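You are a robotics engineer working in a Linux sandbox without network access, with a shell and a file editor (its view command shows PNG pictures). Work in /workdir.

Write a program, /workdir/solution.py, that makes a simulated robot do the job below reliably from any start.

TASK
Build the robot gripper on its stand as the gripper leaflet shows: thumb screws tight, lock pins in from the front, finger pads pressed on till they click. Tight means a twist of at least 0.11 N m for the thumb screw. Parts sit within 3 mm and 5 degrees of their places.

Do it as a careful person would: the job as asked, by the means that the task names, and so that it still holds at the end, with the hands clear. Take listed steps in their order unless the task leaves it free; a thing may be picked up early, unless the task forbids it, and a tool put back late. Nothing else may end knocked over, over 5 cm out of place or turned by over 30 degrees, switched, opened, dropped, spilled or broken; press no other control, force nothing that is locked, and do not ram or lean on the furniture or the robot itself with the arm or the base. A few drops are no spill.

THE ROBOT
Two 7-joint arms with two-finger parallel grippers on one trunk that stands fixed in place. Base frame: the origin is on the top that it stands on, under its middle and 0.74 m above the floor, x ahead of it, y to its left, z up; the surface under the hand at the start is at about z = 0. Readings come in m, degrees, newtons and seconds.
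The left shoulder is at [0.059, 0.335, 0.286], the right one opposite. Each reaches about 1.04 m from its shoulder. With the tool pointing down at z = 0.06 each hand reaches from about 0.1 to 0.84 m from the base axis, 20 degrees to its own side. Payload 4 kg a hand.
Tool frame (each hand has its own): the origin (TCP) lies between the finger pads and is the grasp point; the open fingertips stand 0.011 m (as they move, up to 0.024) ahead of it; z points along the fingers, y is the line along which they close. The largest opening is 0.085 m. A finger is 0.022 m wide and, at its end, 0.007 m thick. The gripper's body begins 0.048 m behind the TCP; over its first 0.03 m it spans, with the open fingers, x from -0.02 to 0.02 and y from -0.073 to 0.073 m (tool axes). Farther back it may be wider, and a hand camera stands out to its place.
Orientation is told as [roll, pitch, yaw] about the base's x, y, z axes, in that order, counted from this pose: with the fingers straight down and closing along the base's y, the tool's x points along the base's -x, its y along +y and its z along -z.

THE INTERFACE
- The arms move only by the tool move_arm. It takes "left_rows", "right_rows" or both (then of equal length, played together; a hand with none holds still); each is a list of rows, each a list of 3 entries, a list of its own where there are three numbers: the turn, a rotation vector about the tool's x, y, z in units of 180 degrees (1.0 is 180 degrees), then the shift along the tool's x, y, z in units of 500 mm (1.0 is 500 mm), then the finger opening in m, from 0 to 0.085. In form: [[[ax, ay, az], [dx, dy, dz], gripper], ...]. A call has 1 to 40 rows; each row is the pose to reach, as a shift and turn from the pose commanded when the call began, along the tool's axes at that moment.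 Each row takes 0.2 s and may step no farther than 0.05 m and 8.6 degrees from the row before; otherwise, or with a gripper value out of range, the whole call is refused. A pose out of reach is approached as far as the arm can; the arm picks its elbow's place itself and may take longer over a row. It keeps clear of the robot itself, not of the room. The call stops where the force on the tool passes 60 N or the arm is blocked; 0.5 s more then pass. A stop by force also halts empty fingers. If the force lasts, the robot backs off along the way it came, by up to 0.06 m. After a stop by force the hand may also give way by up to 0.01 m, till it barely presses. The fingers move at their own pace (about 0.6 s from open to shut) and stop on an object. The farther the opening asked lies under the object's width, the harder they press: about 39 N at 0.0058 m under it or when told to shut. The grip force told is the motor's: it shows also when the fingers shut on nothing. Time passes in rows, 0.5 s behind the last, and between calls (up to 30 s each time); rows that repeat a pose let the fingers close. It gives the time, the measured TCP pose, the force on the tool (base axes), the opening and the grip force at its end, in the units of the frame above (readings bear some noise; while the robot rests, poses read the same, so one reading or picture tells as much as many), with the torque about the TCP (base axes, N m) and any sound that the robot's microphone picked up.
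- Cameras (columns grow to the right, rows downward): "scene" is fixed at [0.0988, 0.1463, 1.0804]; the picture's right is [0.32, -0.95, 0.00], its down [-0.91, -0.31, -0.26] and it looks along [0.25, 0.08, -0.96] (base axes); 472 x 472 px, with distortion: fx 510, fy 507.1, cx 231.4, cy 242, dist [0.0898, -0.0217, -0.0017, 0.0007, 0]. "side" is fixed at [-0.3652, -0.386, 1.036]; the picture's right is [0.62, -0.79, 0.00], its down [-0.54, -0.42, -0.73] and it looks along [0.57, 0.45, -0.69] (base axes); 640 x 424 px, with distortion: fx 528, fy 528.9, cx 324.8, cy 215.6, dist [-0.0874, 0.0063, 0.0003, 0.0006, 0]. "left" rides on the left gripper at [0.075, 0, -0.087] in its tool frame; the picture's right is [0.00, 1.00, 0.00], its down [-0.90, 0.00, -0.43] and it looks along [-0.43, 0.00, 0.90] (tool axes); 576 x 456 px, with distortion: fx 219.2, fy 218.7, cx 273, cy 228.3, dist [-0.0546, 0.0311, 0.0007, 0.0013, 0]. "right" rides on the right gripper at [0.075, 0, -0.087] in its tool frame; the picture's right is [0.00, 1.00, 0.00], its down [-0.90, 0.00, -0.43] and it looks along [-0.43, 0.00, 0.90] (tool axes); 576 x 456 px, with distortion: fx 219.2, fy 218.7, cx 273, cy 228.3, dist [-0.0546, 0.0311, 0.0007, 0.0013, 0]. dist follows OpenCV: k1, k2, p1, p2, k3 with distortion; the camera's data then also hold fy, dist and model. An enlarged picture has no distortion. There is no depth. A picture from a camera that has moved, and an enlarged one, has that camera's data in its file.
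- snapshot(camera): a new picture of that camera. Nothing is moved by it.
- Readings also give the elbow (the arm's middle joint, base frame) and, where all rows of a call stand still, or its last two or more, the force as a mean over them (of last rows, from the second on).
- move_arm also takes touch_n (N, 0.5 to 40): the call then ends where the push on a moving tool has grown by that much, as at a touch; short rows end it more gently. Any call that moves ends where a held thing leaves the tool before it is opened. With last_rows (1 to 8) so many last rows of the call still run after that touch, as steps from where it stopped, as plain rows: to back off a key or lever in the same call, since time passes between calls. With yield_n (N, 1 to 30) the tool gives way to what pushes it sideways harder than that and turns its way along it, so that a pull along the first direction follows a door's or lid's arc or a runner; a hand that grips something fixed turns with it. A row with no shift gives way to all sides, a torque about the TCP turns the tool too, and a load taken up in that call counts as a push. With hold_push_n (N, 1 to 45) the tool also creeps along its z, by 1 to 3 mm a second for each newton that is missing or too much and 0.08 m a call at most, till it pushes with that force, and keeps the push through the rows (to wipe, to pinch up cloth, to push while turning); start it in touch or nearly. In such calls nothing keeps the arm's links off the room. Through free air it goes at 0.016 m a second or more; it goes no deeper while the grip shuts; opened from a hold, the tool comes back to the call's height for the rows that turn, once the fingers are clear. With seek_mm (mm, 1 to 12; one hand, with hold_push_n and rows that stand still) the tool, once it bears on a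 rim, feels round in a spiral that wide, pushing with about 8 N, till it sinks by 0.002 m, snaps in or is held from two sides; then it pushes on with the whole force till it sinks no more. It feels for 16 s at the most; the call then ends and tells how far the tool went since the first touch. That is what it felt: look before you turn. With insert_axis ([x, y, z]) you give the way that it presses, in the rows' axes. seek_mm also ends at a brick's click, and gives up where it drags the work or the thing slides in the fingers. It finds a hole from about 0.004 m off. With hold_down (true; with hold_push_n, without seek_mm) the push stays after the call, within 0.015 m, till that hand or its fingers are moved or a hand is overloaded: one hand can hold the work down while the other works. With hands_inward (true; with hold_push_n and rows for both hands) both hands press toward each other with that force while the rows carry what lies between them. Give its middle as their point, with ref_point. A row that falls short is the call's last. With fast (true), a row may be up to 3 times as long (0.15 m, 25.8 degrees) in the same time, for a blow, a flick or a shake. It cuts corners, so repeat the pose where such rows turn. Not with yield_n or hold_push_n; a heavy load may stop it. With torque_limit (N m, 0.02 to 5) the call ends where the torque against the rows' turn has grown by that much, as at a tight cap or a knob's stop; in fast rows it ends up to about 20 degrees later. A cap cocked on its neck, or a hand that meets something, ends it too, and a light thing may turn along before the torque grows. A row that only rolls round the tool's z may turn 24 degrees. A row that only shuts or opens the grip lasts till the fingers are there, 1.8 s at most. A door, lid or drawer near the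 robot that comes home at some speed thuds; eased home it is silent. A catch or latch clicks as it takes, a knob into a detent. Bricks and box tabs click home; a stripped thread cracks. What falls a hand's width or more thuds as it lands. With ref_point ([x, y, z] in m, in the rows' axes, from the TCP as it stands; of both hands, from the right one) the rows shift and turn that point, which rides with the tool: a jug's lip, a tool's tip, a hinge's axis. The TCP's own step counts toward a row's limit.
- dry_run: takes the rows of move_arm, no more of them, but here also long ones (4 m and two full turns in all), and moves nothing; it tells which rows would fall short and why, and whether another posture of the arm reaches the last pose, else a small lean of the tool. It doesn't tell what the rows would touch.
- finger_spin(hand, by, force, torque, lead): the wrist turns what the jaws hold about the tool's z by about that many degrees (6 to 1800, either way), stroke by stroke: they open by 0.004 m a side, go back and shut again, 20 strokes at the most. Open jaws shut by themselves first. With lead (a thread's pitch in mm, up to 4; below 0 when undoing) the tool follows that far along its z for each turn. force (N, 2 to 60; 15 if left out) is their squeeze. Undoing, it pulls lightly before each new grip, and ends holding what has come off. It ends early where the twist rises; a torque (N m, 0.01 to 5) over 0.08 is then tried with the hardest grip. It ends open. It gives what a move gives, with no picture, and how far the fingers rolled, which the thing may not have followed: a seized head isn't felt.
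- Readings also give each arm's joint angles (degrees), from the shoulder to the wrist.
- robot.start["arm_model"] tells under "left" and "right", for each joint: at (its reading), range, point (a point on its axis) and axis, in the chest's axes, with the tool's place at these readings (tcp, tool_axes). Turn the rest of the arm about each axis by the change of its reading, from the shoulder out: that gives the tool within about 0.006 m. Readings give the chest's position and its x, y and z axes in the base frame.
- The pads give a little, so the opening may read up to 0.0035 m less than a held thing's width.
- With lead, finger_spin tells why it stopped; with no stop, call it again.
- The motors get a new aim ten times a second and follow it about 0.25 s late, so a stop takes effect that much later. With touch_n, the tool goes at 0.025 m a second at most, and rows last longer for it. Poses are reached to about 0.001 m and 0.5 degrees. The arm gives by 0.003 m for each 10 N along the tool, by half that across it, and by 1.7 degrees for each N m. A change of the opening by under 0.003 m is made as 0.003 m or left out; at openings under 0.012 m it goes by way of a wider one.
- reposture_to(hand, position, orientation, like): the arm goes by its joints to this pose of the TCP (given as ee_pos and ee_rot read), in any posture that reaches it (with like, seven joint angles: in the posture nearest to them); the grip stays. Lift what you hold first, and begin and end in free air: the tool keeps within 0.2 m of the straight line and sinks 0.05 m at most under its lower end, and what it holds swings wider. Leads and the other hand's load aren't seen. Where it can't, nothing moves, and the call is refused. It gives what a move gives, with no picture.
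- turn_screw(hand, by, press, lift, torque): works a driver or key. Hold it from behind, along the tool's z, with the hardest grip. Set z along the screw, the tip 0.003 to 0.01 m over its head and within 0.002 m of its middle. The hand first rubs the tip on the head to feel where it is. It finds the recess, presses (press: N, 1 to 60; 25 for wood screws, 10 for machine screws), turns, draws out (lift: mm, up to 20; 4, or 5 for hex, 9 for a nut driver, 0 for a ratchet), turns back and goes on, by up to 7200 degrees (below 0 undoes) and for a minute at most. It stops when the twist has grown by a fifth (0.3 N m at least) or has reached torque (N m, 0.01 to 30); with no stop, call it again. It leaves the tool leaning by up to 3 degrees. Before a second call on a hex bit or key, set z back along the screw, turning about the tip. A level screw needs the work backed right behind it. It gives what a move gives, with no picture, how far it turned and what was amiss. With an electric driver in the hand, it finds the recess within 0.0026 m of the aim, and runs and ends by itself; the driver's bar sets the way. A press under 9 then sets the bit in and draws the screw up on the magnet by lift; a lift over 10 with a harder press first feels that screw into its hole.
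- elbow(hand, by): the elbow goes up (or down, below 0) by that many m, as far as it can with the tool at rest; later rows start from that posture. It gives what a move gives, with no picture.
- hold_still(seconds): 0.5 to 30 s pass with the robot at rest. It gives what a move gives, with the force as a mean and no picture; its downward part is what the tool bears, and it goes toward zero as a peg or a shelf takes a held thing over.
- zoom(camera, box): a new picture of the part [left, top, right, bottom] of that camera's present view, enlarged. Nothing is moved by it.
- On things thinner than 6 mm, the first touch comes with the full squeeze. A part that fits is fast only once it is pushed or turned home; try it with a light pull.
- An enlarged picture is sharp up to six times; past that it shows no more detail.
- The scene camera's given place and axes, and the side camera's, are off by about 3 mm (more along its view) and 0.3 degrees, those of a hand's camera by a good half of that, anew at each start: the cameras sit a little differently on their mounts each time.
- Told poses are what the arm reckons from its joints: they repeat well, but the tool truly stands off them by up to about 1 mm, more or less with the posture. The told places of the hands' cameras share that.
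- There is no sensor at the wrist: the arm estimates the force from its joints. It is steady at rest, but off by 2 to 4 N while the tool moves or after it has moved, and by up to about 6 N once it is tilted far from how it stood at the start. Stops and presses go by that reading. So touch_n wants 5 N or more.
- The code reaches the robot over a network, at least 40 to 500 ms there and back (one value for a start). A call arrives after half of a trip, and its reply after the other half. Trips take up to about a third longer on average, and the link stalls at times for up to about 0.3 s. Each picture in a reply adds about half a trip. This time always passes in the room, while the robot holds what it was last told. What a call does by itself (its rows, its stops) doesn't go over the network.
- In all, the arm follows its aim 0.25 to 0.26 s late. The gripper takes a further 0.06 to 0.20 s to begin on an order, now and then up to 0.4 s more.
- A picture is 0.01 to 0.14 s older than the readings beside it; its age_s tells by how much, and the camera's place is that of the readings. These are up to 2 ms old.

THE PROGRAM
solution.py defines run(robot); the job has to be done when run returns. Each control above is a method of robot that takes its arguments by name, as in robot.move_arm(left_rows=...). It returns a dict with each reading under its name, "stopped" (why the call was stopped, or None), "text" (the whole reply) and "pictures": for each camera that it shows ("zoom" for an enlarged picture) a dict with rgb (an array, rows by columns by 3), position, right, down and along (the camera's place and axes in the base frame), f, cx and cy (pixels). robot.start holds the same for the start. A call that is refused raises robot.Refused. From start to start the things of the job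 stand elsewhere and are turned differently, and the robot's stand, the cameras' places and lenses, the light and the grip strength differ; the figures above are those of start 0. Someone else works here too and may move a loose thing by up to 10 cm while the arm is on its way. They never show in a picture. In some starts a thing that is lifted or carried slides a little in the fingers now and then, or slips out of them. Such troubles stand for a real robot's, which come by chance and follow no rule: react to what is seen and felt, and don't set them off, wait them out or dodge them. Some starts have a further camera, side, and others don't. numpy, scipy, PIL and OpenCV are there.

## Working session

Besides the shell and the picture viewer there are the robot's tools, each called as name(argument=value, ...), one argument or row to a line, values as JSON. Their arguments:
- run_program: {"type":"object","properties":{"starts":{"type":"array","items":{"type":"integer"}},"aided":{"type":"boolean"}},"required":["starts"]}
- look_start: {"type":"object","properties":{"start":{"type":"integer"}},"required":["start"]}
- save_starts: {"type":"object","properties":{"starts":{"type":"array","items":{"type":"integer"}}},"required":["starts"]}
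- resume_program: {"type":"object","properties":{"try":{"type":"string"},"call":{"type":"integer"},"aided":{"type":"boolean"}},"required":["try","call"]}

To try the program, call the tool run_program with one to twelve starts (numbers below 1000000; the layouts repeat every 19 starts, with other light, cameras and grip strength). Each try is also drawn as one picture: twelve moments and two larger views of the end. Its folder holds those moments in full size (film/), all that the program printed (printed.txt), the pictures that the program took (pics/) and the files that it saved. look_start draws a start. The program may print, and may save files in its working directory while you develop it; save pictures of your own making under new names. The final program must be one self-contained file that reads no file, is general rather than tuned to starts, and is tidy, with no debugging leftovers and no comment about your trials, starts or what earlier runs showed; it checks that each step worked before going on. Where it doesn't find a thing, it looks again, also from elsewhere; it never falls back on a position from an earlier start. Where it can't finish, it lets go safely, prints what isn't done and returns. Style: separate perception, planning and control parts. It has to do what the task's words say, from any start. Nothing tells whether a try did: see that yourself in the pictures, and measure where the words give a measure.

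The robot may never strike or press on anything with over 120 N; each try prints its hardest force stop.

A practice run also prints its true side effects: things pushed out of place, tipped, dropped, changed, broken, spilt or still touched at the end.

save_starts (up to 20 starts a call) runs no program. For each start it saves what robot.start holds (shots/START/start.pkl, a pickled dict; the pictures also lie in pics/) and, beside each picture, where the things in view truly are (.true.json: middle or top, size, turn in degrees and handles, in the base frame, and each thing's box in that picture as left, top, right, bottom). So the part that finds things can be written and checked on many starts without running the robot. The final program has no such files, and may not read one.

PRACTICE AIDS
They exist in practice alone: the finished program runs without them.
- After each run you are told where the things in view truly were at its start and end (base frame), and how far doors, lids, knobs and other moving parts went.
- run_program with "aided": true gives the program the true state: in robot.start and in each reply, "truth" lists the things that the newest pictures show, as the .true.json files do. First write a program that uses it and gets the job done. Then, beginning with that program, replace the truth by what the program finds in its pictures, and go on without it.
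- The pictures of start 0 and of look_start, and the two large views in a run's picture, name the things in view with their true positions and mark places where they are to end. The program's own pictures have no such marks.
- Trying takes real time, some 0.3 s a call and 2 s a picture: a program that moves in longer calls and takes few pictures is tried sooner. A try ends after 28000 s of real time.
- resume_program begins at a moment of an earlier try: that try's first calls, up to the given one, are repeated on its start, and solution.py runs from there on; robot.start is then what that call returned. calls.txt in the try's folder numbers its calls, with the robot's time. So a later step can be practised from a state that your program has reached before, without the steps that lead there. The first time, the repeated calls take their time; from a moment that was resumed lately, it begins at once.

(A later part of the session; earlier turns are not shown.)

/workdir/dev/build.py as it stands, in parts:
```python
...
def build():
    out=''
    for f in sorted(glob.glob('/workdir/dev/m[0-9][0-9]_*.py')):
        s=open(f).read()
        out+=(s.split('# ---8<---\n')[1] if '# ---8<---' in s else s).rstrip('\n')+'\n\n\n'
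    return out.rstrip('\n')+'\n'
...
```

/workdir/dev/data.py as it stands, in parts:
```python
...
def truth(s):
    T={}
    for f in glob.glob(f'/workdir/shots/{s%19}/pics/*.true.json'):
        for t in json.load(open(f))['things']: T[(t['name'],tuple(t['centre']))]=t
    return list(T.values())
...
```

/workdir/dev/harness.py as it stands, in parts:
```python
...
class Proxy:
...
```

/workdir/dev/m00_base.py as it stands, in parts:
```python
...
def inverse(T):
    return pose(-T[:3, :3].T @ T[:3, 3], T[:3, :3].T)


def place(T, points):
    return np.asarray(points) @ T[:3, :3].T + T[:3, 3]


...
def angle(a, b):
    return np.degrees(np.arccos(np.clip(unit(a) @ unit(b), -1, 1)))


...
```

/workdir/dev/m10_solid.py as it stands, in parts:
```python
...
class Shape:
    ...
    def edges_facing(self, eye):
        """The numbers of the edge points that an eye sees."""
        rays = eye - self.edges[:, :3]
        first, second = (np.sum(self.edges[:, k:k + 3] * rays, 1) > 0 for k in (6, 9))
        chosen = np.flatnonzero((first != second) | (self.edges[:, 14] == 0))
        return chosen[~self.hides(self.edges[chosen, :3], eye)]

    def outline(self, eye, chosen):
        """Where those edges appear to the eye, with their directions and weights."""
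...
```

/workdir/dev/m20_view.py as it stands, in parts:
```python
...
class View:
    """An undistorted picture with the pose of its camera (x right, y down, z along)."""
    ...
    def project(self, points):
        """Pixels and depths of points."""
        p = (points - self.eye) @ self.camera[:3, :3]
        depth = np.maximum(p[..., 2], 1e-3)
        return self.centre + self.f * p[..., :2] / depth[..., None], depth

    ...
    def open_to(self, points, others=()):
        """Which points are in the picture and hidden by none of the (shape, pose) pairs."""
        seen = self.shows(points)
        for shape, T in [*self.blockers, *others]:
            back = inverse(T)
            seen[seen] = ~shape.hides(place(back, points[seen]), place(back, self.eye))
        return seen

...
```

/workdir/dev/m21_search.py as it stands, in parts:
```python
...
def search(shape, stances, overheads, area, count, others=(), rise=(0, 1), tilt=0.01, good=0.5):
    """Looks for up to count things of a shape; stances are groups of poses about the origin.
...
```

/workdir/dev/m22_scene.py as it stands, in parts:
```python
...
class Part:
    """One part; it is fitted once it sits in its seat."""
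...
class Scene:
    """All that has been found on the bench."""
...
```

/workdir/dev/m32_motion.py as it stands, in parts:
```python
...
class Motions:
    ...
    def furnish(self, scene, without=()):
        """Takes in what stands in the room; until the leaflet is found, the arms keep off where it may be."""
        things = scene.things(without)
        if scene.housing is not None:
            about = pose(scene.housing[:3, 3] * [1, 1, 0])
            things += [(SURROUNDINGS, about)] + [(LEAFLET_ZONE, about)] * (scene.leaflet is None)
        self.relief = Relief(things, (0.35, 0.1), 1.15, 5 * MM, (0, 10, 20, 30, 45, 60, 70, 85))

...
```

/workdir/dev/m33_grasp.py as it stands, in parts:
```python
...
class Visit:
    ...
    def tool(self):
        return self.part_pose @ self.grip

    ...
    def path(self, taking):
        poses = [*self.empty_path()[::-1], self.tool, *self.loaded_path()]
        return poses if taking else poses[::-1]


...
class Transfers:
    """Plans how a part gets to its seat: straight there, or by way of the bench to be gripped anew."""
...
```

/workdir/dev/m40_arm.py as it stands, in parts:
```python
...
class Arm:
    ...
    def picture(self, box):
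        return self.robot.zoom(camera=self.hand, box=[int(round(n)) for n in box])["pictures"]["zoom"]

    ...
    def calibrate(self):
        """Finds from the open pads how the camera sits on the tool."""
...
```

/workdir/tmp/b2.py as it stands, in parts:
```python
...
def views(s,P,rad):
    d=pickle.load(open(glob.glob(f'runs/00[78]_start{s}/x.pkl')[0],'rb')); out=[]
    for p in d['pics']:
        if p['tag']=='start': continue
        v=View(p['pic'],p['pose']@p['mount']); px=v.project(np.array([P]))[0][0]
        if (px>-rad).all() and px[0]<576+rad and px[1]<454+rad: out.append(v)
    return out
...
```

```bash
cd /workdir; cat dev/m40_arm.py dev/m41_hands.py dev/m42_handle.py dev/m50_job.py
```

```text
from m33_grasp import *
# ---8<---
# ============================================================================
# Control
# ============================================================================


class Arm:
    """One arm with its gripper and camera, driven by the robot's calls."""

    WIDEST = 0.085

    def __init__(self, robot, hand):
        self.robot, self.hand, self.reading = robot, hand, robot.start
        self.opening, self.mount = self.WIDEST, NOMINAL_MOUNT
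        first = robot.start["pictures"][hand]
        self.size, self.f = np.array(first["rgb"].shape[1::-1]), first["f"]
        self.centre = np.array([first["cx"], first["cy"]])

    def _read(self, name):
        return np.array(self.reading[f"{self.hand}_{name}"], float)

    @property
    def pose(self):
        spin = Rotation.from_euler("xyz", self._read("ee_rot"), degrees=True).as_matrix()
        return pose(self._read("ee_pos"), spin @ TOOL_DOWN)

    @property
    def posture(self):
        return self._read("joint angles")

    @property
    def width(self):
        return float(self._read("width"))

    @property
    def force(self):
        return self._read("force")

    def _play(self, poses, **options):
        """One call whose rows are these poses, each seen from the tool as it stands."""
        rows = [[(rotvec(T[:3, :3]) / np.pi).tolist(), (T[:3, 3] / 0.5).tolist(), float(self.opening)]
                for T in poses]
        self.reading = self.robot.move_arm(**{f"{self.hand}_rows": rows}, **options)
        return self.reading["stopped"]

    def move(self, *poses, step=0.04, **options):
        """Goes through poses in straight lines; gives the reason if the arm was stopped."""
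        rows = []
        for a, b in itertools.pairwise([self.pose, *poses]):
            distance, degrees = apart(a, b)
            count = int(max(distance / step, degrees / 7)) + 1
            rows += [between(a, b, (n + 1) / count) for n in range(count)]
        for first in range(0, len(rows), 22):
            back = inverse(self.pose)
            stopped = self._play([back @ T for T in rows[first:first + 22]], **options)
            if stopped:
                return stopped
        return None

    def settle(self, T, within=0.12 * MM):
        """Corrects what is left between the tool and a pose."""
        for _ in range(4):
            distance, degrees = apart(self.pose, T)
            if distance < within and degrees < within * 1000:
                return
            self.move(T)

    def set_opening(self, opening):
        self.opening = float(np.clip(opening, 0, self.WIDEST))
        self._play([pose()])

    def press(self, force, rows=5, **options):
        """Stands still while the tool creeps forward till it pushes with a force."""
        return self._play([pose()] * rows, hold_push_n=force, **options)

    def reposture(self, T, posture):
        angles = Rotation.from_matrix(T[:3, :3] @ TOOL_DOWN).as_euler("xyz", degrees=True)
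        try:
            self.reading = self.robot.reposture_to(hand=self.hand, position=T[:3, 3].tolist(),
                                                   orientation=angles.tolist(), like=posture.tolist())
        except self.robot.Refused as refusal:
            raise Trouble(f"the arm can't take that way ({refusal})") from refusal
        if self.reading["stopped"]:
            raise Trouble(f"the arm was stopped on its way ({self.reading['stopped']})")

    def spin(self, degrees, **options):
        self.reading = self.robot.finger_spin(hand=self.hand, by=degrees, **options)
        return self.reading["text"]

    def picture(self, box):
        return self.robot.zoom(camera=self.hand, box=[int(round(n)) for n in box])["pictures"]["zoom"]

    def view(self, box, held=()):
        """An enlarged part of the camera's picture; held are (shape, pose in the tool's frame) pairs."""
        blockers = [(shape, self.pose @ T) for shape, T in [(hand_shape(self.width), pose()), *held]]
        return View(self.picture(box), self.pose @ self.mount, blockers)

    def box_round(self, points, margin=0.0):
        """The part of the camera's picture that shows points with a margin, in the picture's proportions."""
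        seen = place(inverse(self.pose @ self.mount), points)
        depth = np.maximum(seen[:, 2:], 0.03)
        pixels, extra = self.centre + self.f * seen[:, :2] / depth, self.f * margin / depth
        low, high = (pixels - extra).min(0), (pixels + extra).max(0)
        half = self.size / 2 * np.clip(((high - low) / self.size).max(), 1 / 6, 1)
        middle = np.clip((low + high) / 2, half, self.size - half)
        return np.r_[middle - half, middle + half]

    def calibrate(self):
        """Finds from the open pads how the camera sits on the tool."""
        pads = np.vstack([solid.corners for solid in pad_solids(self.width)])
        for margin in (0.004, 0.008, 0.012):
            picture = self.picture(self.box_round(place(self.pose, pads), margin))
            axes = np.array([picture["right"], picture["down"], picture["along"]]).T
            told = pose(NOMINAL_MOUNT[:3, 3], Rotation.from_matrix(self.pose[:3, :3].T @ axes).as_matrix())
            found = camera_mount(picture, told, self.width)
            self.mount = told if found is None else found
            if found is not None:
                return
from m40_arm import *
# ---8<---
class Lost(Trouble):
    """A part isn't where it was thought to be."""


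class Workshop:
    """Both arms at the bench: getting about, and looking for things."""

    SURVEY = [(0.135, 0.38), (-0.115, 0.38), (-0.115, 0.14), (0.135, 0.14),
              (0.135, -0.1), (-0.115, -0.1), (-0.115, -0.34), (0.135, -0.34)]
    TILES = [(117 + 152 * i, 10 + 120 * j, 277 + 152 * i, 136 + 120 * j) for i in (0, 1) for j in (0, 1)]

    def __init__(self, robot):
        self.arms = {hand: Arm(robot, hand) for hand in HANDS}
        self.motions = Motions(robot.start)
        self.scene = Scene(self.motions.stand)
        self.in_use = HANDS[0]

    def travel(self, arm, posture, T=None, load=NO_LOAD):
        stages = self.motions.transit(arm.hand, arm.posture, posture, arm.width, load)
        for q, through in zip(stages, self.motions.arms[arm.hand].forward(stages)[2]):
            arm.reposture(through if T is None or q is not stages[-1] else T, q)

    def park(self, arm):
        waiting = np.r_[Motions.WAITING[:6], np.clip(arm.posture[6], -150, 150)]
        if np.abs(waiting - arm.posture).max() > 8:
            self.travel(arm, waiting)

    def bring(self, hand, T, posture, load=NO_LOAD):
        """Takes a hand to a pose, once the other is out of the way."""
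        self.park(self.arms[other_hand(hand)])
        self.travel(self.arms[hand], posture, T, load)
        self.in_use = hand
        return self.arms[hand]

    def find_stand(self):
        """Looks for the housing from where the hands are, then from higher up and to both sides."""
        for arm in self.arms.values():
            arm.calibrate()
        for yaw in (0, 25, -50):
            overheads = []
            for arm in self.arms.values():
                if yaw:
                    arm.move(pose(arm.pose[:3, 3] + 0.04 * Z, turn(Z, yaw) @ arm.pose[:3, :3]))
                overheads.append(Overhead([arm.view((x, 20, x + 300, 257)) for x in (0, 276)], 2 * MM))
            self.scene.find_housing(overheads)
            if self.scene.housing is not None:
                return
        raise Trouble("the housing on its stand isn't found")

    def survey(self, yaw=0):
        """Pictures of the whole workplace from above, in groups that share an eye."""
        self.motions.furnish(self.scene)
        groups = []
        for offset in self.SURVEY:
            station = self.motions.station(HANDS if offset[1] > 0 else HANDS[::-1],
                                           self.scene.housing[:2, 3] + offset, yaw)
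            if station:
                arm = self.bring(*station)
                arm.set_opening(Arm.WIDEST)
                groups.append([arm.view(tile) for tile in self.TILES])
        return groups

    def look_round(self, point, radius, count=2, first=0):
        """Overheads of a place from several sides."""
        self.motions.furnish(self.scene)
        toward = heading(point - [0.05, 0, 0])
        rim = point + radius * np.array([X, Y, -X, -Y])
        sights = [turn(Z, toward + first + yaw) @ [np.sin(lean), 0, -np.cos(lean)]
                  for lean in (0.35, 0.15) for yaw in (50, -70, 170, -10, 110, -130)]
        overheads = []
        for sight in sights:
            found = self.motions.viewpoint({hand: arm.posture for hand, arm in self.arms.items()},
                                           point, sight, max(0.26, 2.4 * radius))
            if found:
                arm = self.bring(*found)
                arm.set_opening(Arm.WIDEST)
                overheads.append(Overhead([arm.view(arm.box_round(rim, 0.01))], MM))
            if len(overheads) == count:
                break
        return overheads

    def find_near(self, kind, point, radius, first=0):
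        """Looks closely for missing parts of a kind about a point."""
        overheads = self.look_round(np.r_[point[:2], 0.02], radius + kind.shape.radius, 2, first)
        if overheads:
            rounds = 3 if radius < 0.05 else 2
            return self.scene.find_loose(kind, overheads, (point[:2], np.full(2, radius)), rounds, least=0.52)
        return []

    def follow_up(self, kind, doubtful):
        for lead in doubtful[:3]:
            if self.scene.missing(kind) and lead.score > 0.22:
                self.find_near(kind, place(lead.pose, kind.shape.middle), 0.025)

    def take_stock(self, yaw=0):
        """Surveys the bench and looks for all that is still missing."""
        groups = self.survey(yaw)
        self.scene.find_fixtures([Overhead(views, 3 * MM) for views in groups])
        overheads = [Overhead(views, MM) for views in groups]
        self.scene.find_in_holders(overheads)
        doubtful = {kind: self.scene.find_loose(kind, overheads, self.scene.area)
                    for kind in (COVER, PAD, SENSOR, PIN, PINION, CAMERA, FINGER, RACK, SCREW)}
        for kind, leads in doubtful.items():
            self.follow_up(kind, leads)

    def find_again(self, part):
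        """Forgets where a part was and looks for it: there, then all about, then on the whole bench."""
        kind, point = part.kind, part.middle
        self.scene.parts.remove(part)
        self.follow_up(kind, self.find_near(kind, point, 0.12))
        if self.scene.missing(kind):
            self.take_stock(180)
from m41_hands import *
# ---8<---
class Handling:
    """One part's trip in one hand: taking it, carrying it, and laying it down or putting it in."""

    def __init__(self, shop, part, hand):
        self.shop, self.scene, self.part, self.kind = shop, shop.scene, part, part.kind
        self.arm, self.held, self.width = shop.arms[hand], None, None

    def _view(self, T, shape=None, margin=0.004):
        """A picture of a shape (by default the part's) at a pose."""
        carrying = [(self.kind.shape, self.held)] if shape is not None and self.held is not None else []
        corners = place(T, (shape or self.kind.shape).corners)
        return self.arm.view(self.arm.box_round(corners, margin), carrying)

    def take(self, visit):
        arm, part = self.arm, self.part
        self.shop.bring(visit.hand, visit.empty_path()[1], visit.posture)
        arm.set_opening(visit.opening)
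        likeness, planned, views = inverse(part.pose) @ visit.part_pose, part.pose, []

        def look():
            views.append(self._view(part.pose, margin=0.008))
            if not self.scene.remeasure(part, views):
                raise Lost(f"the {self.kind.name} isn't where it was")
            visit.part_pose = part.pose @ likeness

        if views_open(arm, part):
            look()
        arm.move(visit.empty_path()[0])
        look()
        distance, degrees = apart(planned, part.pose)
        if distance > 0.006 or degrees > 12:
            raise Trouble(f"the {self.kind.name} lies otherwise than planned for")
        arm.move(visit.tool @ pose((0, 0, -0.03)))
        if arm.move(visit.tool, step=0.004, touch_n=8):
            raise Trouble(f"the fingers met something on their way to the {self.kind.name}")
        look()
        arm.settle(visit.tool, 0.4 * MM)
        arm.set_opening(0)
        self.width = arm.width
        if not -0.004 < self.width - visit.width < 0.002:
            raise Trouble(f"the fingers didn't close on the {self.kind.name} as planned")
        self.held = centred(inverse(arm.pose) @ part.pose @ likeness, visit.grip, visit.width)
        for offset in visit.way:
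            if arm.move(shifted(visit.tool, offset), step=0.006, touch_n=25):
                raise Trouble(f"the {self.kind.name} doesn't come free")
        self.check_hold()
        arm.move(visit.loaded_path()[-1])

    def check_hold(self, others=()):
        """Makes sure that the part is still in the fingers, and measures how it sits there."""
        self.part.pose = self.arm.pose @ self.held
        found = None
        if self.arm.width > self.width - 0.004:
            found = held_pose(self.kind, self.held, [self._view(self.part.pose, margin=0.006)], self.arm.pose, others)
        if found is None:
            self.held = None
            raise Lost(f"the {self.kind.name} has slipped out of the fingers")
        self.held, slid = found
        return slid

    def carry(self, visit):
        load = place(self.held, self.kind.shape.skin[::10, :3])
        self.shop.motions.furnish(self.scene, [self.part])
        self.shop.bring(visit.hand, visit.loaded_path()[-1], visit.posture, load)
        self.check_hold()

    def tool_for(self, T):
        """The pose of the tool that brings the part to a pose."""
        return T @ inverse(self.held)

    def release(self, visit):
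        """Opens the fingers and draws them back; gives pictures of the part as it is left."""
        self.part.pose, self.held = self.arm.pose @ self.held, None
        self.arm.set_opening(visit.opening)
        views = [self._view(self.part.pose)]
        back = self.arm.pose @ pose((0, 0, -Visit.BACK))
        self.arm.move(self.arm.pose @ pose((0, 0, -0.02)), step=0.01)
        self.arm.move(back)
        views.append(self._view(self.part.pose, margin=0.008))
        self.arm.move(cruising(back))
        return views

    def lay_down(self, visit):
        self.carry(visit)
        self.arm.move(shifted(self.tool_for(visit.part_pose), 0.012 * Z))
        self.check_hold()
        self.arm.move(shifted(self.tool_for(visit.part_pose), -0.002 * Z), step=0.0012, touch_n=5)
        if not self.scene.remeasure(self.part, self.release(visit), 4 * MM):
            raise Lost(f"the {self.kind.name} didn't stay where it was laid")

    def line_up(self, visit, seat):
        """Brings the part just before its seat, measuring both; gives the seat's pose."""
        kind, arm, views = self.kind, self.arm, []
        likeness = inverse(seat.pose) @ visit.part_pose @ pose((0, 0, -kind.falls))
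        for distance in (None, kind.travel + 0.006, kind.travel + 0.003):
            if distance:
                arm.move(self.tool_for(seat.pose @ likeness @ pose((0, 0, distance))))
                self.check_hold(self.scene.near(seat.pose[:3, 3], 0.05, [self.part]))
            if len(views) < 2:
                views.append(self._view(*seat.host_in_view()))
                seat.measure(views, self.part)
        return seat.pose @ likeness

    def short_of(self, goal):
        """How far the part still is from a pose, along the way in."""
        return float(((self.arm.pose @ self.held)[:3, 3] - goal[:3, 3]) @ goal[:3, 2])

    def put_in(self, visit, seat):
        kind, arm = self.kind, self.arm
        self.carry(visit)
        goal = self.line_up(visit, seat)
        arm.settle(self.tool_for(goal @ pose((0, 0, kind.travel + 0.002))))
        inward = (arm.pose[:3, :3].T @ -goal[:3, 2]).tolist()
        arm.move(self.tool_for(goal @ pose((0, 0, -0.001))), step=0.0015, touch_n=6)
        note("touch", self.short_of(goal), inverse(goal) @ arm.pose @ self.held)
        if self.short_of(goal) > kind.falls + 0.0015 or kind.push > 12:
            arm.press(kind.push, seek_mm=2, insert_axis=inward)
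            note("seek", self.short_of(goal), inverse(goal) @ arm.pose @ self.held)
        views = self.release(visit)
        found = self.scene.measure(kind.shape, self.part.pose, views, (1, 1, 2, 1, 1, 2), [self.part])
        self.part.pose = found.pose
        note("left", found.score, inverse(goal) @ found.pose)


def note(*words):
    pass


def views_open(arm, part):
    """Whether the hand's camera has most of a part in sight, past the hand itself."""
    camera = arm.pose @ arm.mount
    seen = place(inverse(camera) @ part.pose, part.kind.shape.middle)
    return abs(seen[0]) < seen[2] and -0.85 * seen[2] < seen[1] < 0.1 * seen[2]


def centred(held, grip, width):
    """A part's pose in the tool's frame once the pads have closed on it and squared it up."""
    pivot = np.array([0, 0, fingertip(width) - 0.006])
    spin = Rotation.align_vectors([Y], [held[:3, :3] @ grip[:3, 1]])[0].as_matrix()
    T = pose(pivot + spin @ (held[:3, 3] - pivot), spin @ held[:3, :3])
    return shifted(T, -Y * (T @ grip)[1, 3])


class Seat:
    """Where a part belongs, as seen from the thing that receives it."""

    def __init__(self, scene, kind, number):
        self.scene, self.kind, self.host = scene, kind, None
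        self.offset = kind.seats[number]
        if kind.host:
            host_seat = min(kind.host.seats, key=lambda T: apart(T, self.offset)[0])
            self.host = min((part for part in scene.parts if part.kind is kind.host),
                            key=lambda part: apart(part.pose, scene.housing @ host_seat)[0])
            self.host.pose = kind.host.most_like(self.host.pose, scene.housing @ host_seat)
            self.offset = inverse(host_seat) @ self.offset

    @property
    def pose(self):
        return (self.host.pose if self.host else self.scene.housing) @ self.offset

    def host_in_view(self):
        """The pose and shape of what has to be in a picture for the seat to be measured."""
        return self.pose, Shape([Solid(block(60, 60, (-10, 30)), "steel")])

    def measure(self, views, carried_part):
        shape, T = (self.host.kind.shape, self.host.pose) if self.host else (HOUSING, self.scene.housing)
        spread = (1, 1, 0.6, 0.5, 0.5, 1) if self.host else (1, 1, 0.6, 0.1, 0.1, 0.3)
        found = self.scene.measure(shape, T, views, spread, [carried_part], 1.5 * MM)
        if found.edges > 0.4 and self.host:
            self.host.pose = found.pose
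        elif found.edges > 0.4:
            self.scene.housing = found.pose
from m42_handle import *
# ---8<---
# ============================================================================
# The job
# ============================================================================


class Job:
    """The leaflet's steps, one part after the other."""

    def __init__(self, robot):
        self.shop = Workshop(robot)
        self.scene = self.shop.scene
        self.transfers = Transfers(self.shop.motions, self.scene)
        self.done = []

    def prepare(self):
        self.shop.find_stand()
        self.shop.take_stock()

    def fit_part(self, kind, number):
        seat = Seat(self.scene, kind, number)
        for _ in range(4):
            part = min((part for part in self.scene.parts if part.kind is kind and not part.fitted),
                       key=lambda part: np.linalg.norm(part.middle - seat.pose[:3, 3]))
            taking, leaving, last = self.transfers.plan(part, seat.pose, self.shop.in_use)
            handling = Handling(self.shop, part, taking.hand)
            handling.take(taking)
            if last:
                handling.put_in(leaving, seat)
                part.fitted = True
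                return
            handling.lay_down(leaving)

    def build(self):
        for kind in STEPS:
            for number in range(len(kind.seats)):
                if (kind.name, number) not in self.done:
                    self.fit_part(kind, number)
                    self.done.append((kind.name, number))


def run(robot):
    job = Job(robot)
    job.prepare()
    job.build()
```

```bash
cd /workdir; cat dev/harness.py dev/data.py dev/build.py; cat tmp/p1.py tmp/s2.py; ls tmp | head -80; ls runs | tail -30; cat solution.py
```

```text
"""dev only: a proxy round the robot that logs calls and keeps pictures"""
import pickle,time,os,numpy as np
np.set_printoptions(precision=4,suppress=True,linewidth=200)
class Proxy:
    def __init__(s,robot,first=0):
        s._r=robot; s.start=robot.start; s.Refused=robot.Refused; s.n=first; s.logf=open('log.txt','w'); s.last=robot.start
    def say(s,*a): print(*a,file=s.logf,flush=True)
    def __getattr__(s,name):
        f=getattr(s._r,name)
        def call(**k):
            s.n+=1
            try: r=f(**k)
            except s.Refused as e:
                s.say(f'#{s.n} {name} REFUSED {e}'); raise
            h=k.get('hand') or ('left' if 'left_rows' in k else 'right' if 'right_rows' in k else None)
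            if h:
                s.last=r
                o={a:(np.round(b,3).tolist() if isinstance(b,(list,float)) else b) for a,b in k.items() if not a.endswith('_rows') and a not in('hand','position','orientation','like')}
                rows=k.get(h+'_rows')
                d=f"n={len(rows)} d={(np.array(rows[-1][1])*500).round(1).tolist()} g={rows[-1][2]*1000:.1f}" if rows else ''
                s.say(f"#{s.n} t={r['time']:.0f} {name[:6]} {h[0]} {d} {o or ''} -> p={(np.array(r[h+'_ee_pos'])*1000).round(1).tolist()} r={r[h+'_ee_rot']} F={r[h+'_force']} w={r[h+'_width']*1000:.1f}",
                      f"q={np.round(r[h+'_joint angles']).astype(int).tolist()}" if name[0]=='r' else '', r['stopped'] or '')
                t=[l for l in r['text'].split('\n') if not l.startswith(('left_','right_','time','chest'))]
                if t and ''.join(t).strip(): s.say('     ',' | '.join(t)[:600])
            else: s.say(f'#{s.n} {name} {k}')
            return r
        return call
"""dev only: survey data and truth"""
import sys,json,glob,pickle; sys.path.insert(0,'/workdir/dev')
from m40_arm import *
np.set_printoptions(precision=3,suppress=True,linewidth=200)
def truth(s):
    T={}
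    for f in glob.glob(f'/workdir/shots/{s%19}/pics/*.true.json'):
        for t in json.load(open(f))['things']: T[(t['name'],tuple(t['centre']))]=t
    return list(T.values())
def survey(s):
    d=pickle.load(open(glob.glob(f'/workdir/runs/00[78]_start{s}/x.pkl')[0],'rb')); groups={}
    for p in d['pics']:
        if p['tag']=='start': continue
        v=View(p['pic'],p['pose']@p['mount'],[(hand_shape(p['width']),p['pose'])]); v.rgb=p['pic']['rgb']
        groups.setdefault(p['tag'],[]).append(v)
    return d['H'],list(groups.values())
def draw(v,items,scale=1.0):
    im=cv2.resize(v.rgb[...,::-1],None,fx=scale,fy=scale,interpolation=cv2.INTER_CUBIC).copy()
    for k,(sh,T) in enumerate(items):
        eye=place(inverse(T),v.eye); p,a,w=sh.outline(eye,sh.edges_facing(eye)); P=place(T,p); ok=v.open_to(P,[o for o in items if o[1] is not T])
        px=(v.project(P[ok])[0]+0.5)*scale-0.5
        for q in px: cv2.circle(im,(int(q[0]*16),int(q[1]*16)),13,[(255,0,255),(255,255,0),(0,0,255)][k%3],-1,cv2.LINE_AA,4)
    return im
def mont(ims,out,cols):
    h=max(i.shape[0] for i in ims);w=max(i.shape[1] for i in ims)
    M=np.zeros((h*((len(ims)+cols-1)//cols),w*cols,3),np.uint8)
    for k,i in enumerate(ims): M[k//cols*h:k//cols*h+i.shape[0],k%cols*w:k%cols*w+i.shape[1]]=i
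    cv2.imwrite(out,M)
def rectify(vs,T,z,half,px=3):
    n=(np.array(half)*2*px).astype(int); g=np.mgrid[0:n[1],0:n[0]]
    P=place(T,np.stack([(g[1]/px-half[0])*MM,(half[1]-g[0]/px)*MM,np.full(g[0].shape,z*MM)],-1))
    out=np.zeros((n[1],n[0],3),np.uint8)
    for v in vs:
        m=v.shows(P,1); im=cv2.remap(v.rgb[...,::-1].copy(),v.project(P)[0].astype(np.float32),None,cv2.INTER_CUBIC); out[m]=im[m]
    for x in range(-200,201,20):
        u=int((x+half[0])*px); w=int((half[1]-x)*px)
        cv2.line(out,(u,0),(u,8),(255,0,255)); cv2.putText(out,str(x),(u-10,20),0,0.35,(255,0,255))
        cv2.line(out,(0,w),(8,w),(255,0,255)); cv2.putText(out,str(x),(10,w+4),0,0.35,(255,0,255))
    return out
import glob,sys
def build():
    out=''
    for f in sorted(glob.glob('/workdir/dev/m[0-9][0-9]_*.py')):
        s=open(f).read()
        out+=(s.split('# ---8<---\n')[1] if '# ---8<---' in s else s).rstrip('\n')+'\n\n\n'
    return out.rstrip('\n')+'\n'
if __name__=='__main__':
    open(sys.argv[1] if len(sys.argv)>1 else '/workdir/dev/built.py','w').write(build())
import os; os.environ['OPENBLAS_NUM_THREADS']='1'
import sys,time,pickle; sys.path.insert(0,'/workdir/dev')
from m50_job import *
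clock=time.process_time
for k in STEPS:
    t=clock(); g=grips_of(k); print(k.name,len(g.costs),round(clock()-t,1),[len(u) for u in k.ways_to_lie],end='; ')
print()
def desc(v): return f"{angle(v.tool[:3,2],-Z):.0f}"
for s in map(int,sys.argv[1:]):
    d=pickle.load(open(f'shots/{s}/start.pkl','rb')); M=Motions(d); sc=Scene(M.stand)
    sc.housing,sc.leaflet,sc.boards,P=pickle.load(open(f'tmp/scene{s}.pkl','rb')); sc.parts=[Part(STEPS[k],T) for k,T in P]
    for p in sc.parts:
        L=p.kind.levelled(p.pose)
        if L is not None: p.pose=L
    for k in STEPS:
        while sc.missing(k): sc.parts.append(Part(k,k.lying(Z,0,(0.2,0.1,0))))
    tr=Transfers(M,sc); hand='left'; out=f'L{s}'; t0=clock()
    for k in STEPS:
        for n in range(len(k.seats)):
            seat=Seat(sc,k,n); part=min((p for p in sc.parts if p.kind is k and not p.fitted),key=lambda p:np.linalg.norm(p.middle-seat.pose[:3,3])); out+=f' | {k.name[-6:]}'; t=clock()
            try:
                for _ in range(5):
                    a,b,last=tr.plan(part,seat.pose,hand); hand=a.hand; out+=f' {hand[0]}{a.width*1000:.0f}:{desc(a)}>{desc(b)}'+('s' if len(a.way)>1 else '')
                    M.furnish(sc,[part]); M.transit(hand,a.posture,b.posture,a.width)
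                    if last: break
                    part.pose=b.part_pose
            except Trouble as e: out+=' FAIL '+str(e)[:12]
            part.pose=seat.pose; part.fitted=True
            if clock()-t>6: out+=f'({clock()-t:.0f}s)'
    print(out,f'{clock()-t0:.0f}s',flush=True)
import os; os.environ['OPENBLAS_NUM_THREADS']='1'
import sys,time; sys.path.insert(0,'/workdir/dev')
from data import *
import m22_scene
clock=time.process_time
NAMES={PINION:'pinion',RACK:'rack',COVER:'cover',SCREW:'screw',FINGER:'gripper finger',PIN:'lock pin',PAD:'pad',SENSOR:'sensor',CAMERA:'camera'}
add=Scene._add
def _add(self,kind,ss,least):
    n=len(self.parts); add(self,kind,ss,least)
    for p in self.parts[n:]: p.score=[x.score for x in ss if x.pose is p.pose][0]
    self.rej.setdefault(kind,[]).extend(round(x.score,2) for x in ss if not any(p.pose is x.pose for p in self.parts))
Scene._add=_add
for s in map(int,sys.argv[1:]):
    H,G=survey(s); tr=truth(s); t0=t=clock()
    sc=Scene(Motions(pickle.load(open(f'shots/{s}/start.pkl','rb'))).stand); sc.housing=H; sc.rej={}
    sc.find_fixtures([Overhead(g,3*MM) for g in G]); out=f'L{s} fix {clock()-t:.0f}s boards {len(sc.boards)}'
    lt=[x for x in tr if 'leaflet' in x['name']]
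    out+=' leaflet '+('none' if sc.leaflet is None else str(((place(sc.leaflet,[0,0.0965,0])-(lt[0]['centre'] if lt else 0))[:2]*1000).round()))
    fine=[Overhead(g,1*MM) for g in G]; sc.find_in_holders(fine)
    for k in (COVER,PAD,SENSOR,PIN,PINION,CAMERA,FINGER,RACK,SCREW):
        t=clock(); sc.find_loose(k,fine,sc.area); out+=f'\n   {k.name[-6:]} {clock()-t:.0f}s'
        for p in sc.parts:
            if p.kind is k:
                tt=min([y for y in tr if NAMES[k] in y['name']],key=lambda y:np.linalg.norm(p.middle-y['centre'])); d=np.linalg.norm(p.middle-tt['centre'])*1000; e=angle(p.pose[:3,2],Z)-tt['tilt']
                out+=f" {p.score:.2f}"+(f"!d{d:.0f}" if d>3 else '')+(f"!t{e:.0f}" if abs(e)>4 else '')+(f"(y{p.pose[2,1]:.0f})" if k is CAMERA else '')
        out+=(' MISSING' if sc.missing(k) else '')+f" <{max(sc.rej.get(k,[]),default=0)}"
    print(out.replace('\n  ',' |'),f'total {clock()-t0:.0f}',flush=True)
    pickle.dump((sc.housing,sc.leaflet,sc.boards,[(STEPS.index(p.kind),p.pose) for p in sc.parts]),open(f'tmp/scene{s}.pkl','wb'))
a.png
b.png
b1.py
b2.py
c.png
c1.py
c2.py
c3.py
f_camera.png
f_cover.png
f_finger.png
f_pad.png
f_pad2.png
f_pin.png
f_pinion.png
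f_rack.png
f_rack2.png
f_screw.png
f_sensor.png
fix0.pkl
fix11.pkl
fix17.pkl
fix4.pkl
h1.py
h2.py
h3.py
h4.py
housing.pkl
k1.py
k2.py
o1.txt
o2.txt
o_camera.txt
o_cover.txt
o_finger.txt
o_pad.txt
o_pad2.txt
o_pin.txt
o_pinion.txt
o_rack.txt
o_rack2.txt
o_screw.txt
o_sensor.txt
p1.py
s0.py
s1.py
s2.py
s3.py
s4.py
s4b.py
s5.py
scene0.pkl
scene1.pkl
scene10.pkl
scene11.pkl
scene12.pkl
scene13.pkl
scene14.pkl
scene15.pkl
scene16.pkl
scene17.pkl
scene18.pkl
scene2.pkl
scene3.pkl
scene4.pkl
scene5.pkl
scene6.pkl
scene7.pkl
scene8.pkl
scene9.pkl
t.py
002_start0
003_start2
004_start9
005_start11
005_start2
006_start28
006_start9
007_start0
007_start1
007_start2
007_start3
007_start4
007_start5
007_start6
007_start7
007_start8
007_start9
008_start10
008_start11
008_start12
008_start13
008_start14
008_start15
008_start16
008_start17
008_start18
import os; os.environ['OPENBLAS_NUM_THREADS']='1'
import sys; sys.path.insert(0,'/workdir/dev')
from m40_arm import *
from harness import *
def run(robot):
    robot=Proxy(robot); pics=[]
    arms={h:Arm(robot,h) for h in HANDS}; M=Motions(robot.start)
    def take(a,box,tag):
        pics.append(dict(tag=tag,hand=a.hand,pose=a.pose,mount=a.mount,width=a.width,pic=a.picture(box)))
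    ovs=[]
    for a in arms.values():
        a.calibrate(); print(a.hand,(a.mount[:3,3]-NOMINAL_MOUNT[:3,3])*1000)
        vs=[]
        for box in ((0,20,300,257),(276,20,576,257)):
            take(a,box,'start'); p=pics[-1]
            vs.append(View(p['pic'],a.pose@a.mount,[(hand_shape(a.width),a.pose)]))
        ovs.append(Overhead(vs,2*MM))
    t=time.process_time()
    f=search(HOUSING,fixture_stances(HOUSING_TOP,range(-20,21,3)),ovs,(np.array([0.35,0.1]),np.array([0.3,0.6])),1)
    H=f[0].pose; print('housing',H[:3,3],heading(H[:3,0]),f[0].score,time.process_time()-t)
    M.furnish([(SURROUNDINGS,pose(H[:3,3]*[1,1,0])),(Shape([Solid(block((130,400),500,(0,280)),'white'),Solid(block(600,1100,(0,90)),'white')]),pose(H[:3,3]*[1,1,0]))])
    def go(a,T,q):
        st=M.transit(a.hand,a.posture,q,a.width)
        for s in st: a.reposture(T if s is st[-1] and T is not None else M.arms[a.hand].forward(s)[2][0],s)
    def park(a):
        q=np.r_[M.WAITING[:6],a.posture[6]]
        if np.abs(q-a.posture).max()>3: go(a,None,q)
    park(arms['right'])
    for k,(dx,dy) in enumerate([(0.08,0.38),(-0.17,0.38),(-0.17,0.14),(0.08,0.14),(0.08,-0.1),(-0.17,-0.1),(-0.17,-0.34),(0.08,-0.34)]):
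        eye=np.r_[H[:2,3]+[dx,dy],0.45]; T=pose(eye-TOOL_DOWN@NOMINAL_MOUNT[:3,3],TOOL_DOWN)
        hs=['left','right'] if dy>0 else ['right','left']
        for h in hs:
            r=M.route(h,[T])
            if r: break
        else: print('no station',k); continue
        park(arms[other_hand(h)]); a=arms[h]; go(a,T,r[0]); a.move(a.pose)
        for i in (0,1):
            for j in (0,1): take(a,(117+152*i,10+120*j,117+152*i+160,10+120*j+126),f'st{k}')
    pickle.dump(dict(pics=pics,H=H),open('x.pkl','wb'))
```

View /workdir/start0/pics/000_scene.png

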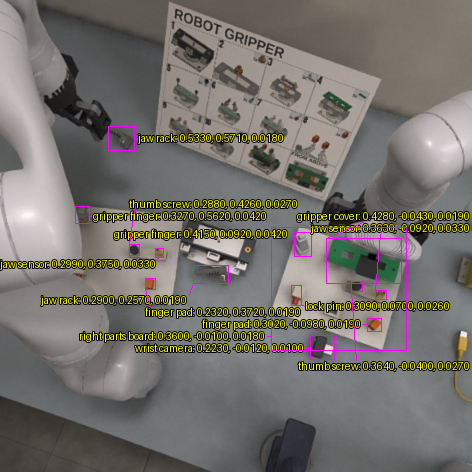

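```bash
cd /workdir; cat > dev/devrun.py <<'EOF'
"""dev only: runs the built program with logging, overlays, cached scenes and saved states"""
import os; os.environ['OPENBLAS_NUM_THREADS']='1'
import sys,re,json,pickle,time,io,traceback,importlib.util
sys.path.insert(0,'/workdir/dev')
import build; from harness import *
def load():
    src=build.build(); spec=importlib.util.spec_from_loader('built',None); B=importlib.util.module_from_spec(spec)
    open('built.py','w').write(src); sys.modules['built']=B; exec(compile(src,os.path.abspath('built.py'),'exec'),B.__dict__); return B
def named(B): return {id(v):k for k,v in B.__dict__.items() if isinstance(v,(B.Kind,B.Shape))}
def save(B,job,robot,path):
    names=named(B)
    class P(pickle.Pickler):
        def persistent_id(s,o):
            if o is robot: return 'robot'
            if isinstance(o,B.Relief) or isinstance(o,B.Site): return 'none'
            if isinstance(o,dict) and 'pictures' in o and o['pictures']: return ('reading',{k:v for k,v in o.items() if k not in('pictures','truth')})
            return names.get(id(o))
    with open(path,'wb') as f: P(f).dump(job)
def restore(B,robot,path):
    class U(pickle.Unpickler):
        def persistent_load(s,p): return p[1] if isinstance(p,tuple) else robot if p=='robot' else None if p=='none' else getattr(B,p)
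    return U(open(path,'rb')).load()
def fmt(x):
    if isinstance(x,np.ndarray) and x.shape==(4,4):
        from scipy.spatial.transform import Rotation
        return '<'+' '.join(f'{v*1000:.2f}' for v in x[:3,3])+' | '+' '.join(f'{v:.1f}' for v in Rotation.from_matrix(x[:3,:3]).as_rotvec(degrees=True))+'>'
    if isinstance(x,(float,np.floating)): return f'{x:.4g}'
    return str(x)
def instrument(B,robot,overlays=True):
    import cv2
    B.note=lambda *w: robot.say('  *',*map(fmt,w))
    init=B.View.__init__
    def vinit(s,picture,*a,**k): init(s,picture,*a,**k); s.n=robot.n; s.rgb=picture['rgb'] if overlays else None
    B.View.__init__=vinit
    os.makedirs('ov',exist_ok=True)
    def overlay(shape,T,views,tag):
        if not overlays: return
        v=views[-1]; im=v.rgb[...,::-1].copy(); eye=B.place(B.inverse(T),v.eye); p,a,w=shape.outline(eye,shape.edges_facing(eye)); P=B.place(T,p); P=P[v.open_to(P)]
        for q in v.project(P)[0]: cv2.circle(im,(int(q[0]*16),int(q[1]*16)),13,(255,0,255),-1,cv2.LINE_AA,4)
        cv2.putText(im,f'{v.n} {tag}',(4,16),0,0.55,(0,255,255),1,cv2.LINE_AA); cv2.imwrite(f'ov/{v.n:04d}_{tag.split()[0]}.jpg',im)
    m=B.Scene.measure
    def measure(s,shape,T,views,*a,**k):
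        f=m(s,shape,T,views,*a,**k); name=next((x.name for x in B.STEPS if x.shape is shape),'housing').split()[-1]
        robot.say(f'  . {name} n={len(views)} e={f.edges:.2f} p={f.paint:.2f} s={f.seen:.2f} by',fmt(B.inverse(T)@f.pose)); overlay(shape,f.pose,views,f'{name} {f.score:.2f}'); return f
    B.Scene.measure=measure
    h=B.held_pose
    def held(kind,expected,views,tool,*a,**k):
        r=h(kind,expected,views,tool,*a,**k)
        robot.say('  . held',None if r is None else (fmt(r[0]@B.inverse(expected))+f' {r[1:]}')); overlay(kind.shape,tool@(expected if r is None else r[0]),views,'held'); return r
    B.held_pose=held
    pl=B.Transfers.plan
    def plan(s,part,*a,**k):
        t=time.process_time(); r=pl(s,part,*a,**k); v,w=r[:2]
        robot.say(f'== plan {part.kind.name} {v.hand} w={v.width*1000:.1f} tilt {B.angle(v.tool[:3,2],-B.Z):.0f}>{B.angle(w.tool[:3,2],-B.Z):.0f} last={r[2]} grip',fmt(v.grip),f'{time.process_time()-t:.1f}s'); return r
    B.Transfers.plan=plan
def run(robot,cached=True,until=None,overlays=True,resume=None):
    B=load(); start=int(re.search(r'start(\d+)',os.getcwd()).group(1)); t0=time.process_time()
    first=int(re.search(r'state_(\d+)',resume).group(1)) if resume else 0
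    robot=Proxy(robot,first); instrument(B,robot,overlays)
    job=restore(B,robot,resume) if resume else B.Job(robot)
    class Enough(BaseException): pass
    fp=B.Job.fit_part
    def fit_part(s,kind,number,*a,**k):
        if until and (kind.name,number)==until: raise Enough
        save(B,s,robot,f'state_{robot.n}.pkl'); robot.say(f'==== {kind.name} {number} (state_{robot.n}) cpu {time.process_time()-t0:.0f}')
        return fp(s,kind,number,*a,**k)
    B.Job.fit_part=fit_part
    def prepare(s):
        if resume: s.shop.motions.furnish(s.scene); return
        sc=s.scene
        for a in s.shop.arms.values(): a.calibrate()
        sc.housing,sc.leaflet,sc.boards,P=pickle.load(open(f'/workdir/tmp/scene{start%19}.pkl','rb')); sc.parts=[B.Part(B.STEPS[k],T) for k,T in P]
        s.shop.motions.furnish(sc)
    if cached or resume: B.Job.prepare=prepare
    try:
        if hasattr(job,'work'): job.work()
        else: job.prepare(); job.build()
    except Enough: pass
    except Exception: print(traceback.format_exc()[-900:]); robot.say(traceback.format_exc())
    print(f'calls {robot.n} cpu {time.process_time()-t0:.0f}')
EOF
cat > solution.py <<'EOF'
import sys; sys.path.insert(0,'/workdir/dev')
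import devrun
def run(robot): devrun.run(robot,until=('cover',0))
EOF
python - <<'EOF'
import sys; sys.path.insert(0,'dev')
from data import *
for t in sorted(truth(0),key=lambda t:t['name']): print(t)
EOF
```

```text
{'name': 'finger pad', 'centre': [0.232, 0.372, 0.019], 'size': [0.015, 0.021, 0.022], 'yaw': -77.0, 'tilt': 0, 'foot_top_z': [0.008, 0.03], 'box': [159, 41, 179, 65]}
{'name': 'finger pad', 'centre': [0.302, -0.098, 0.019], 'size': [0.015, 0.021, 0.022], 'yaw': 65.0, 'tilt': 0, 'foot_top_z': [0.008, 0.03]}
{'name': 'gripper cover', 'centre': [0.428, -0.043, 0.019], 'size': [0.148, 0.054, 0.005], 'yaw': -91.0, 'tilt': 0, 'foot_top_z': [0.016, 0.021], 'box': [-29, 169, 13, 200]}
{'name': 'gripper finger', 'centre': [0.327, 0.562, 0.042], 'size': [0.033, 0.026, 0.068], 'yaw': -77.0, 'tilt': 0, 'foot_top_z': [0.008, 0.076], 'box': [287, 113, 309, 134]}
{'name': 'gripper finger', 'centre': [0.415, 0.092, 0.042], 'size': [0.033, 0.026, 0.068], 'yaw': 45.0, 'tilt': 0, 'foot_top_z': [0.008, 0.076], 'box': [-2, 165, 46, 195]}
{'name': 'jaw pinion', 'centre': [0.228, 0.676, 0.012], 'size': [0.027, 0.027, 0.024], 'yaw': -72.0, 'tilt': 0, 'foot_top_z': [0.0, 0.024], 'box': [365, 41, 387, 65]}
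{'name': 'jaw rack', 'centre': [0.533, 0.571, 0.018], 'size': [0.072, 0.03, 0.036], 'yaw': 80.0, 'tilt': 0, 'foot_top_z': [0.0, 0.036], 'box': [277, 223, 312, 244]}
{'name': 'jaw rack', 'centre': [0.29, 0.257, 0.019], 'size': [0.072, 0.03, 0.036], 'yaw': 115.0, 'tilt': 22, 'foot_top_z': [-0.007, 0.046], 'box': [68, 89, 134, 118]}
{'name': 'jaw sensor', 'centre': [0.299, 0.375, 0.033], 'size': [0.012, 0.01, 0.049], 'yaw': -77.0, 'tilt': 0, 'foot_top_z': [0.008, 0.057], 'box': [166, 99, 184, 111]}
{'name': 'jaw sensor', 'centre': [0.363, -0.092, 0.033], 'size': [0.012, 0.01, 0.049], 'yaw': -91.0, 'tilt': 0, 'foot_top_z': [0.008, 0.057]}
{'name': 'lock pin', 'centre': [0.209, 0.519, 0.026], 'size': [0.013, 0.013, 0.043], 'yaw': -77.0, 'tilt': 91, 'foot_top_z': [0.019, 0.033], 'box': [263, 9, 276, 51]}
{'name': 'lock pin', 'centre': [0.309, 0.07, 0.026], 'size': [0.013, 0.013, 0.043], 'yaw': -91.0, 'tilt': 91, 'foot_top_z': [0.019, 0.033], 'box': [-36, 89, -15, 124]}
{'name': 'right parts board', 'centre': [0.36, -0.01, 0.018], 'size': [0.24, 0.2, 0.036], 'yaw': -91.0, 'tilt': 0, 'foot_top_z': [0.0, 0.036], 'box': [-39, 68, 65, 201]}
{'name': 'thumb screw', 'centre': [0.288, 0.426, 0.027], 'size': [0.02, 0.02, 0.035], 'yaw': 103.0, 'tilt': 0, 'foot_top_z': [0.009, 0.044], 'box': [199, 88, 215, 104]}
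{'name': 'thumb screw', 'centre': [0.364, -0.04, 0.027], 'size': [0.02, 0.02, 0.035], 'yaw': 89.0, 'tilt': 0, 'foot_top_z': [0.009, 0.044]}
{'name': 'wrist camera', 'centre': [0.223, -0.012, 0.01], 'size': [0.044, 0.02, 0.038], 'yaw': 179.0, 'tilt': 90, 'foot_top_z': [0.0, 0.02]}
```

run_program(
  starts=[0],
)

```text
start 0: the program ran to its end; ended at 220 s after 113 calls; force stops 0; side effects: none; picture: runs/009_start0/film.png
truly, at the start (base frame, m): jaw rack middle [0.533, 0.571, 0.018], turned 80.0 degrees; gripper finger middle [0.327, 0.562, 0.042], turned -77.0 degrees; lock pin middle [0.209, 0.519, 0.026], turned -77.0 degrees; jaw sensor middle [0.299, 0.375, 0.033], turned -77.0 degrees; jaw rack middle [0.29, 0.257, 0.019], turned 115.0 degrees; gripper finger middle [0.415, 0.092, 0.042], turned 45.0 degrees; lock pin middle [0.309, 0.07, 0.026], turned -91.0 degrees; jaw sensor middle [0.363, -0.092, 0.033], turned -91.0 degrees; jaw pinion middle [0.228, 0.676, 0.012], turned -72.0 degrees; gripper cover middle [0.428, -0.043, 0.019], turned -91.0 degrees; wrist camera middle [0.223, -0.012, 0.01], turned 179.0 degrees; finger pad middle [0.232, 0.372, 0.019], turned -77.0 degrees; thumb screw middle [0.288, 0.426, 0.027], turned 103.0 degrees; finger pad middle [0.302, -0.098, 0.019], turned 65.0 degrees; thumb screw middle [0.364, -0.04, 0.027], turned 89.0 degrees; right parts board middle [0.36, -0.01, 0.018], turned -91.0 degrees
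truly, at the end (base frame, m): jaw rack middle [0.365, 0.252, 0.076], turned 90.0 degrees; gripper finger middle [0.327, 0.562, 0.042], turned -77.0 degrees; lock pin middle [0.209, 0.519, 0.026], turned -77.0 degrees; jaw sensor middle [0.299, 0.375, 0.033], turned -77.0 degrees; jaw rack middle [0.351, 0.267, 0.076], turned -91.0 degrees; gripper finger middle [0.415, 0.092, 0.042], turned 45.0 degrees; lock pin middle [0.309, 0.07, 0.026], turned -91.0 degrees; jaw sensor middle [0.363, -0.092, 0.033], turned -91.0 degrees; jaw pinion middle [0.358, 0.26, 0.07], turned -180.0 degrees; gripper cover middle [0.428, -0.043, 0.019], turned -91.0 degrees; wrist camera middle [0.223, -0.012, 0.01], turned 179.0 degrees; finger pad middle [0.232, 0.372, 0.019], turned -77.0 degrees; thumb screw middle [0.288, 0.426, 0.027], turned 103.0 degrees; finger pad middle [0.302, -0.098, 0.019], turned 65.0 degrees; thumb screw middle [0.364, -0.04, 0.027], turned 89.0 degrees; right parts board middle [0.36, -0.01, 0.018], turned -91.0 degrees
calls 113 cpu 31
```

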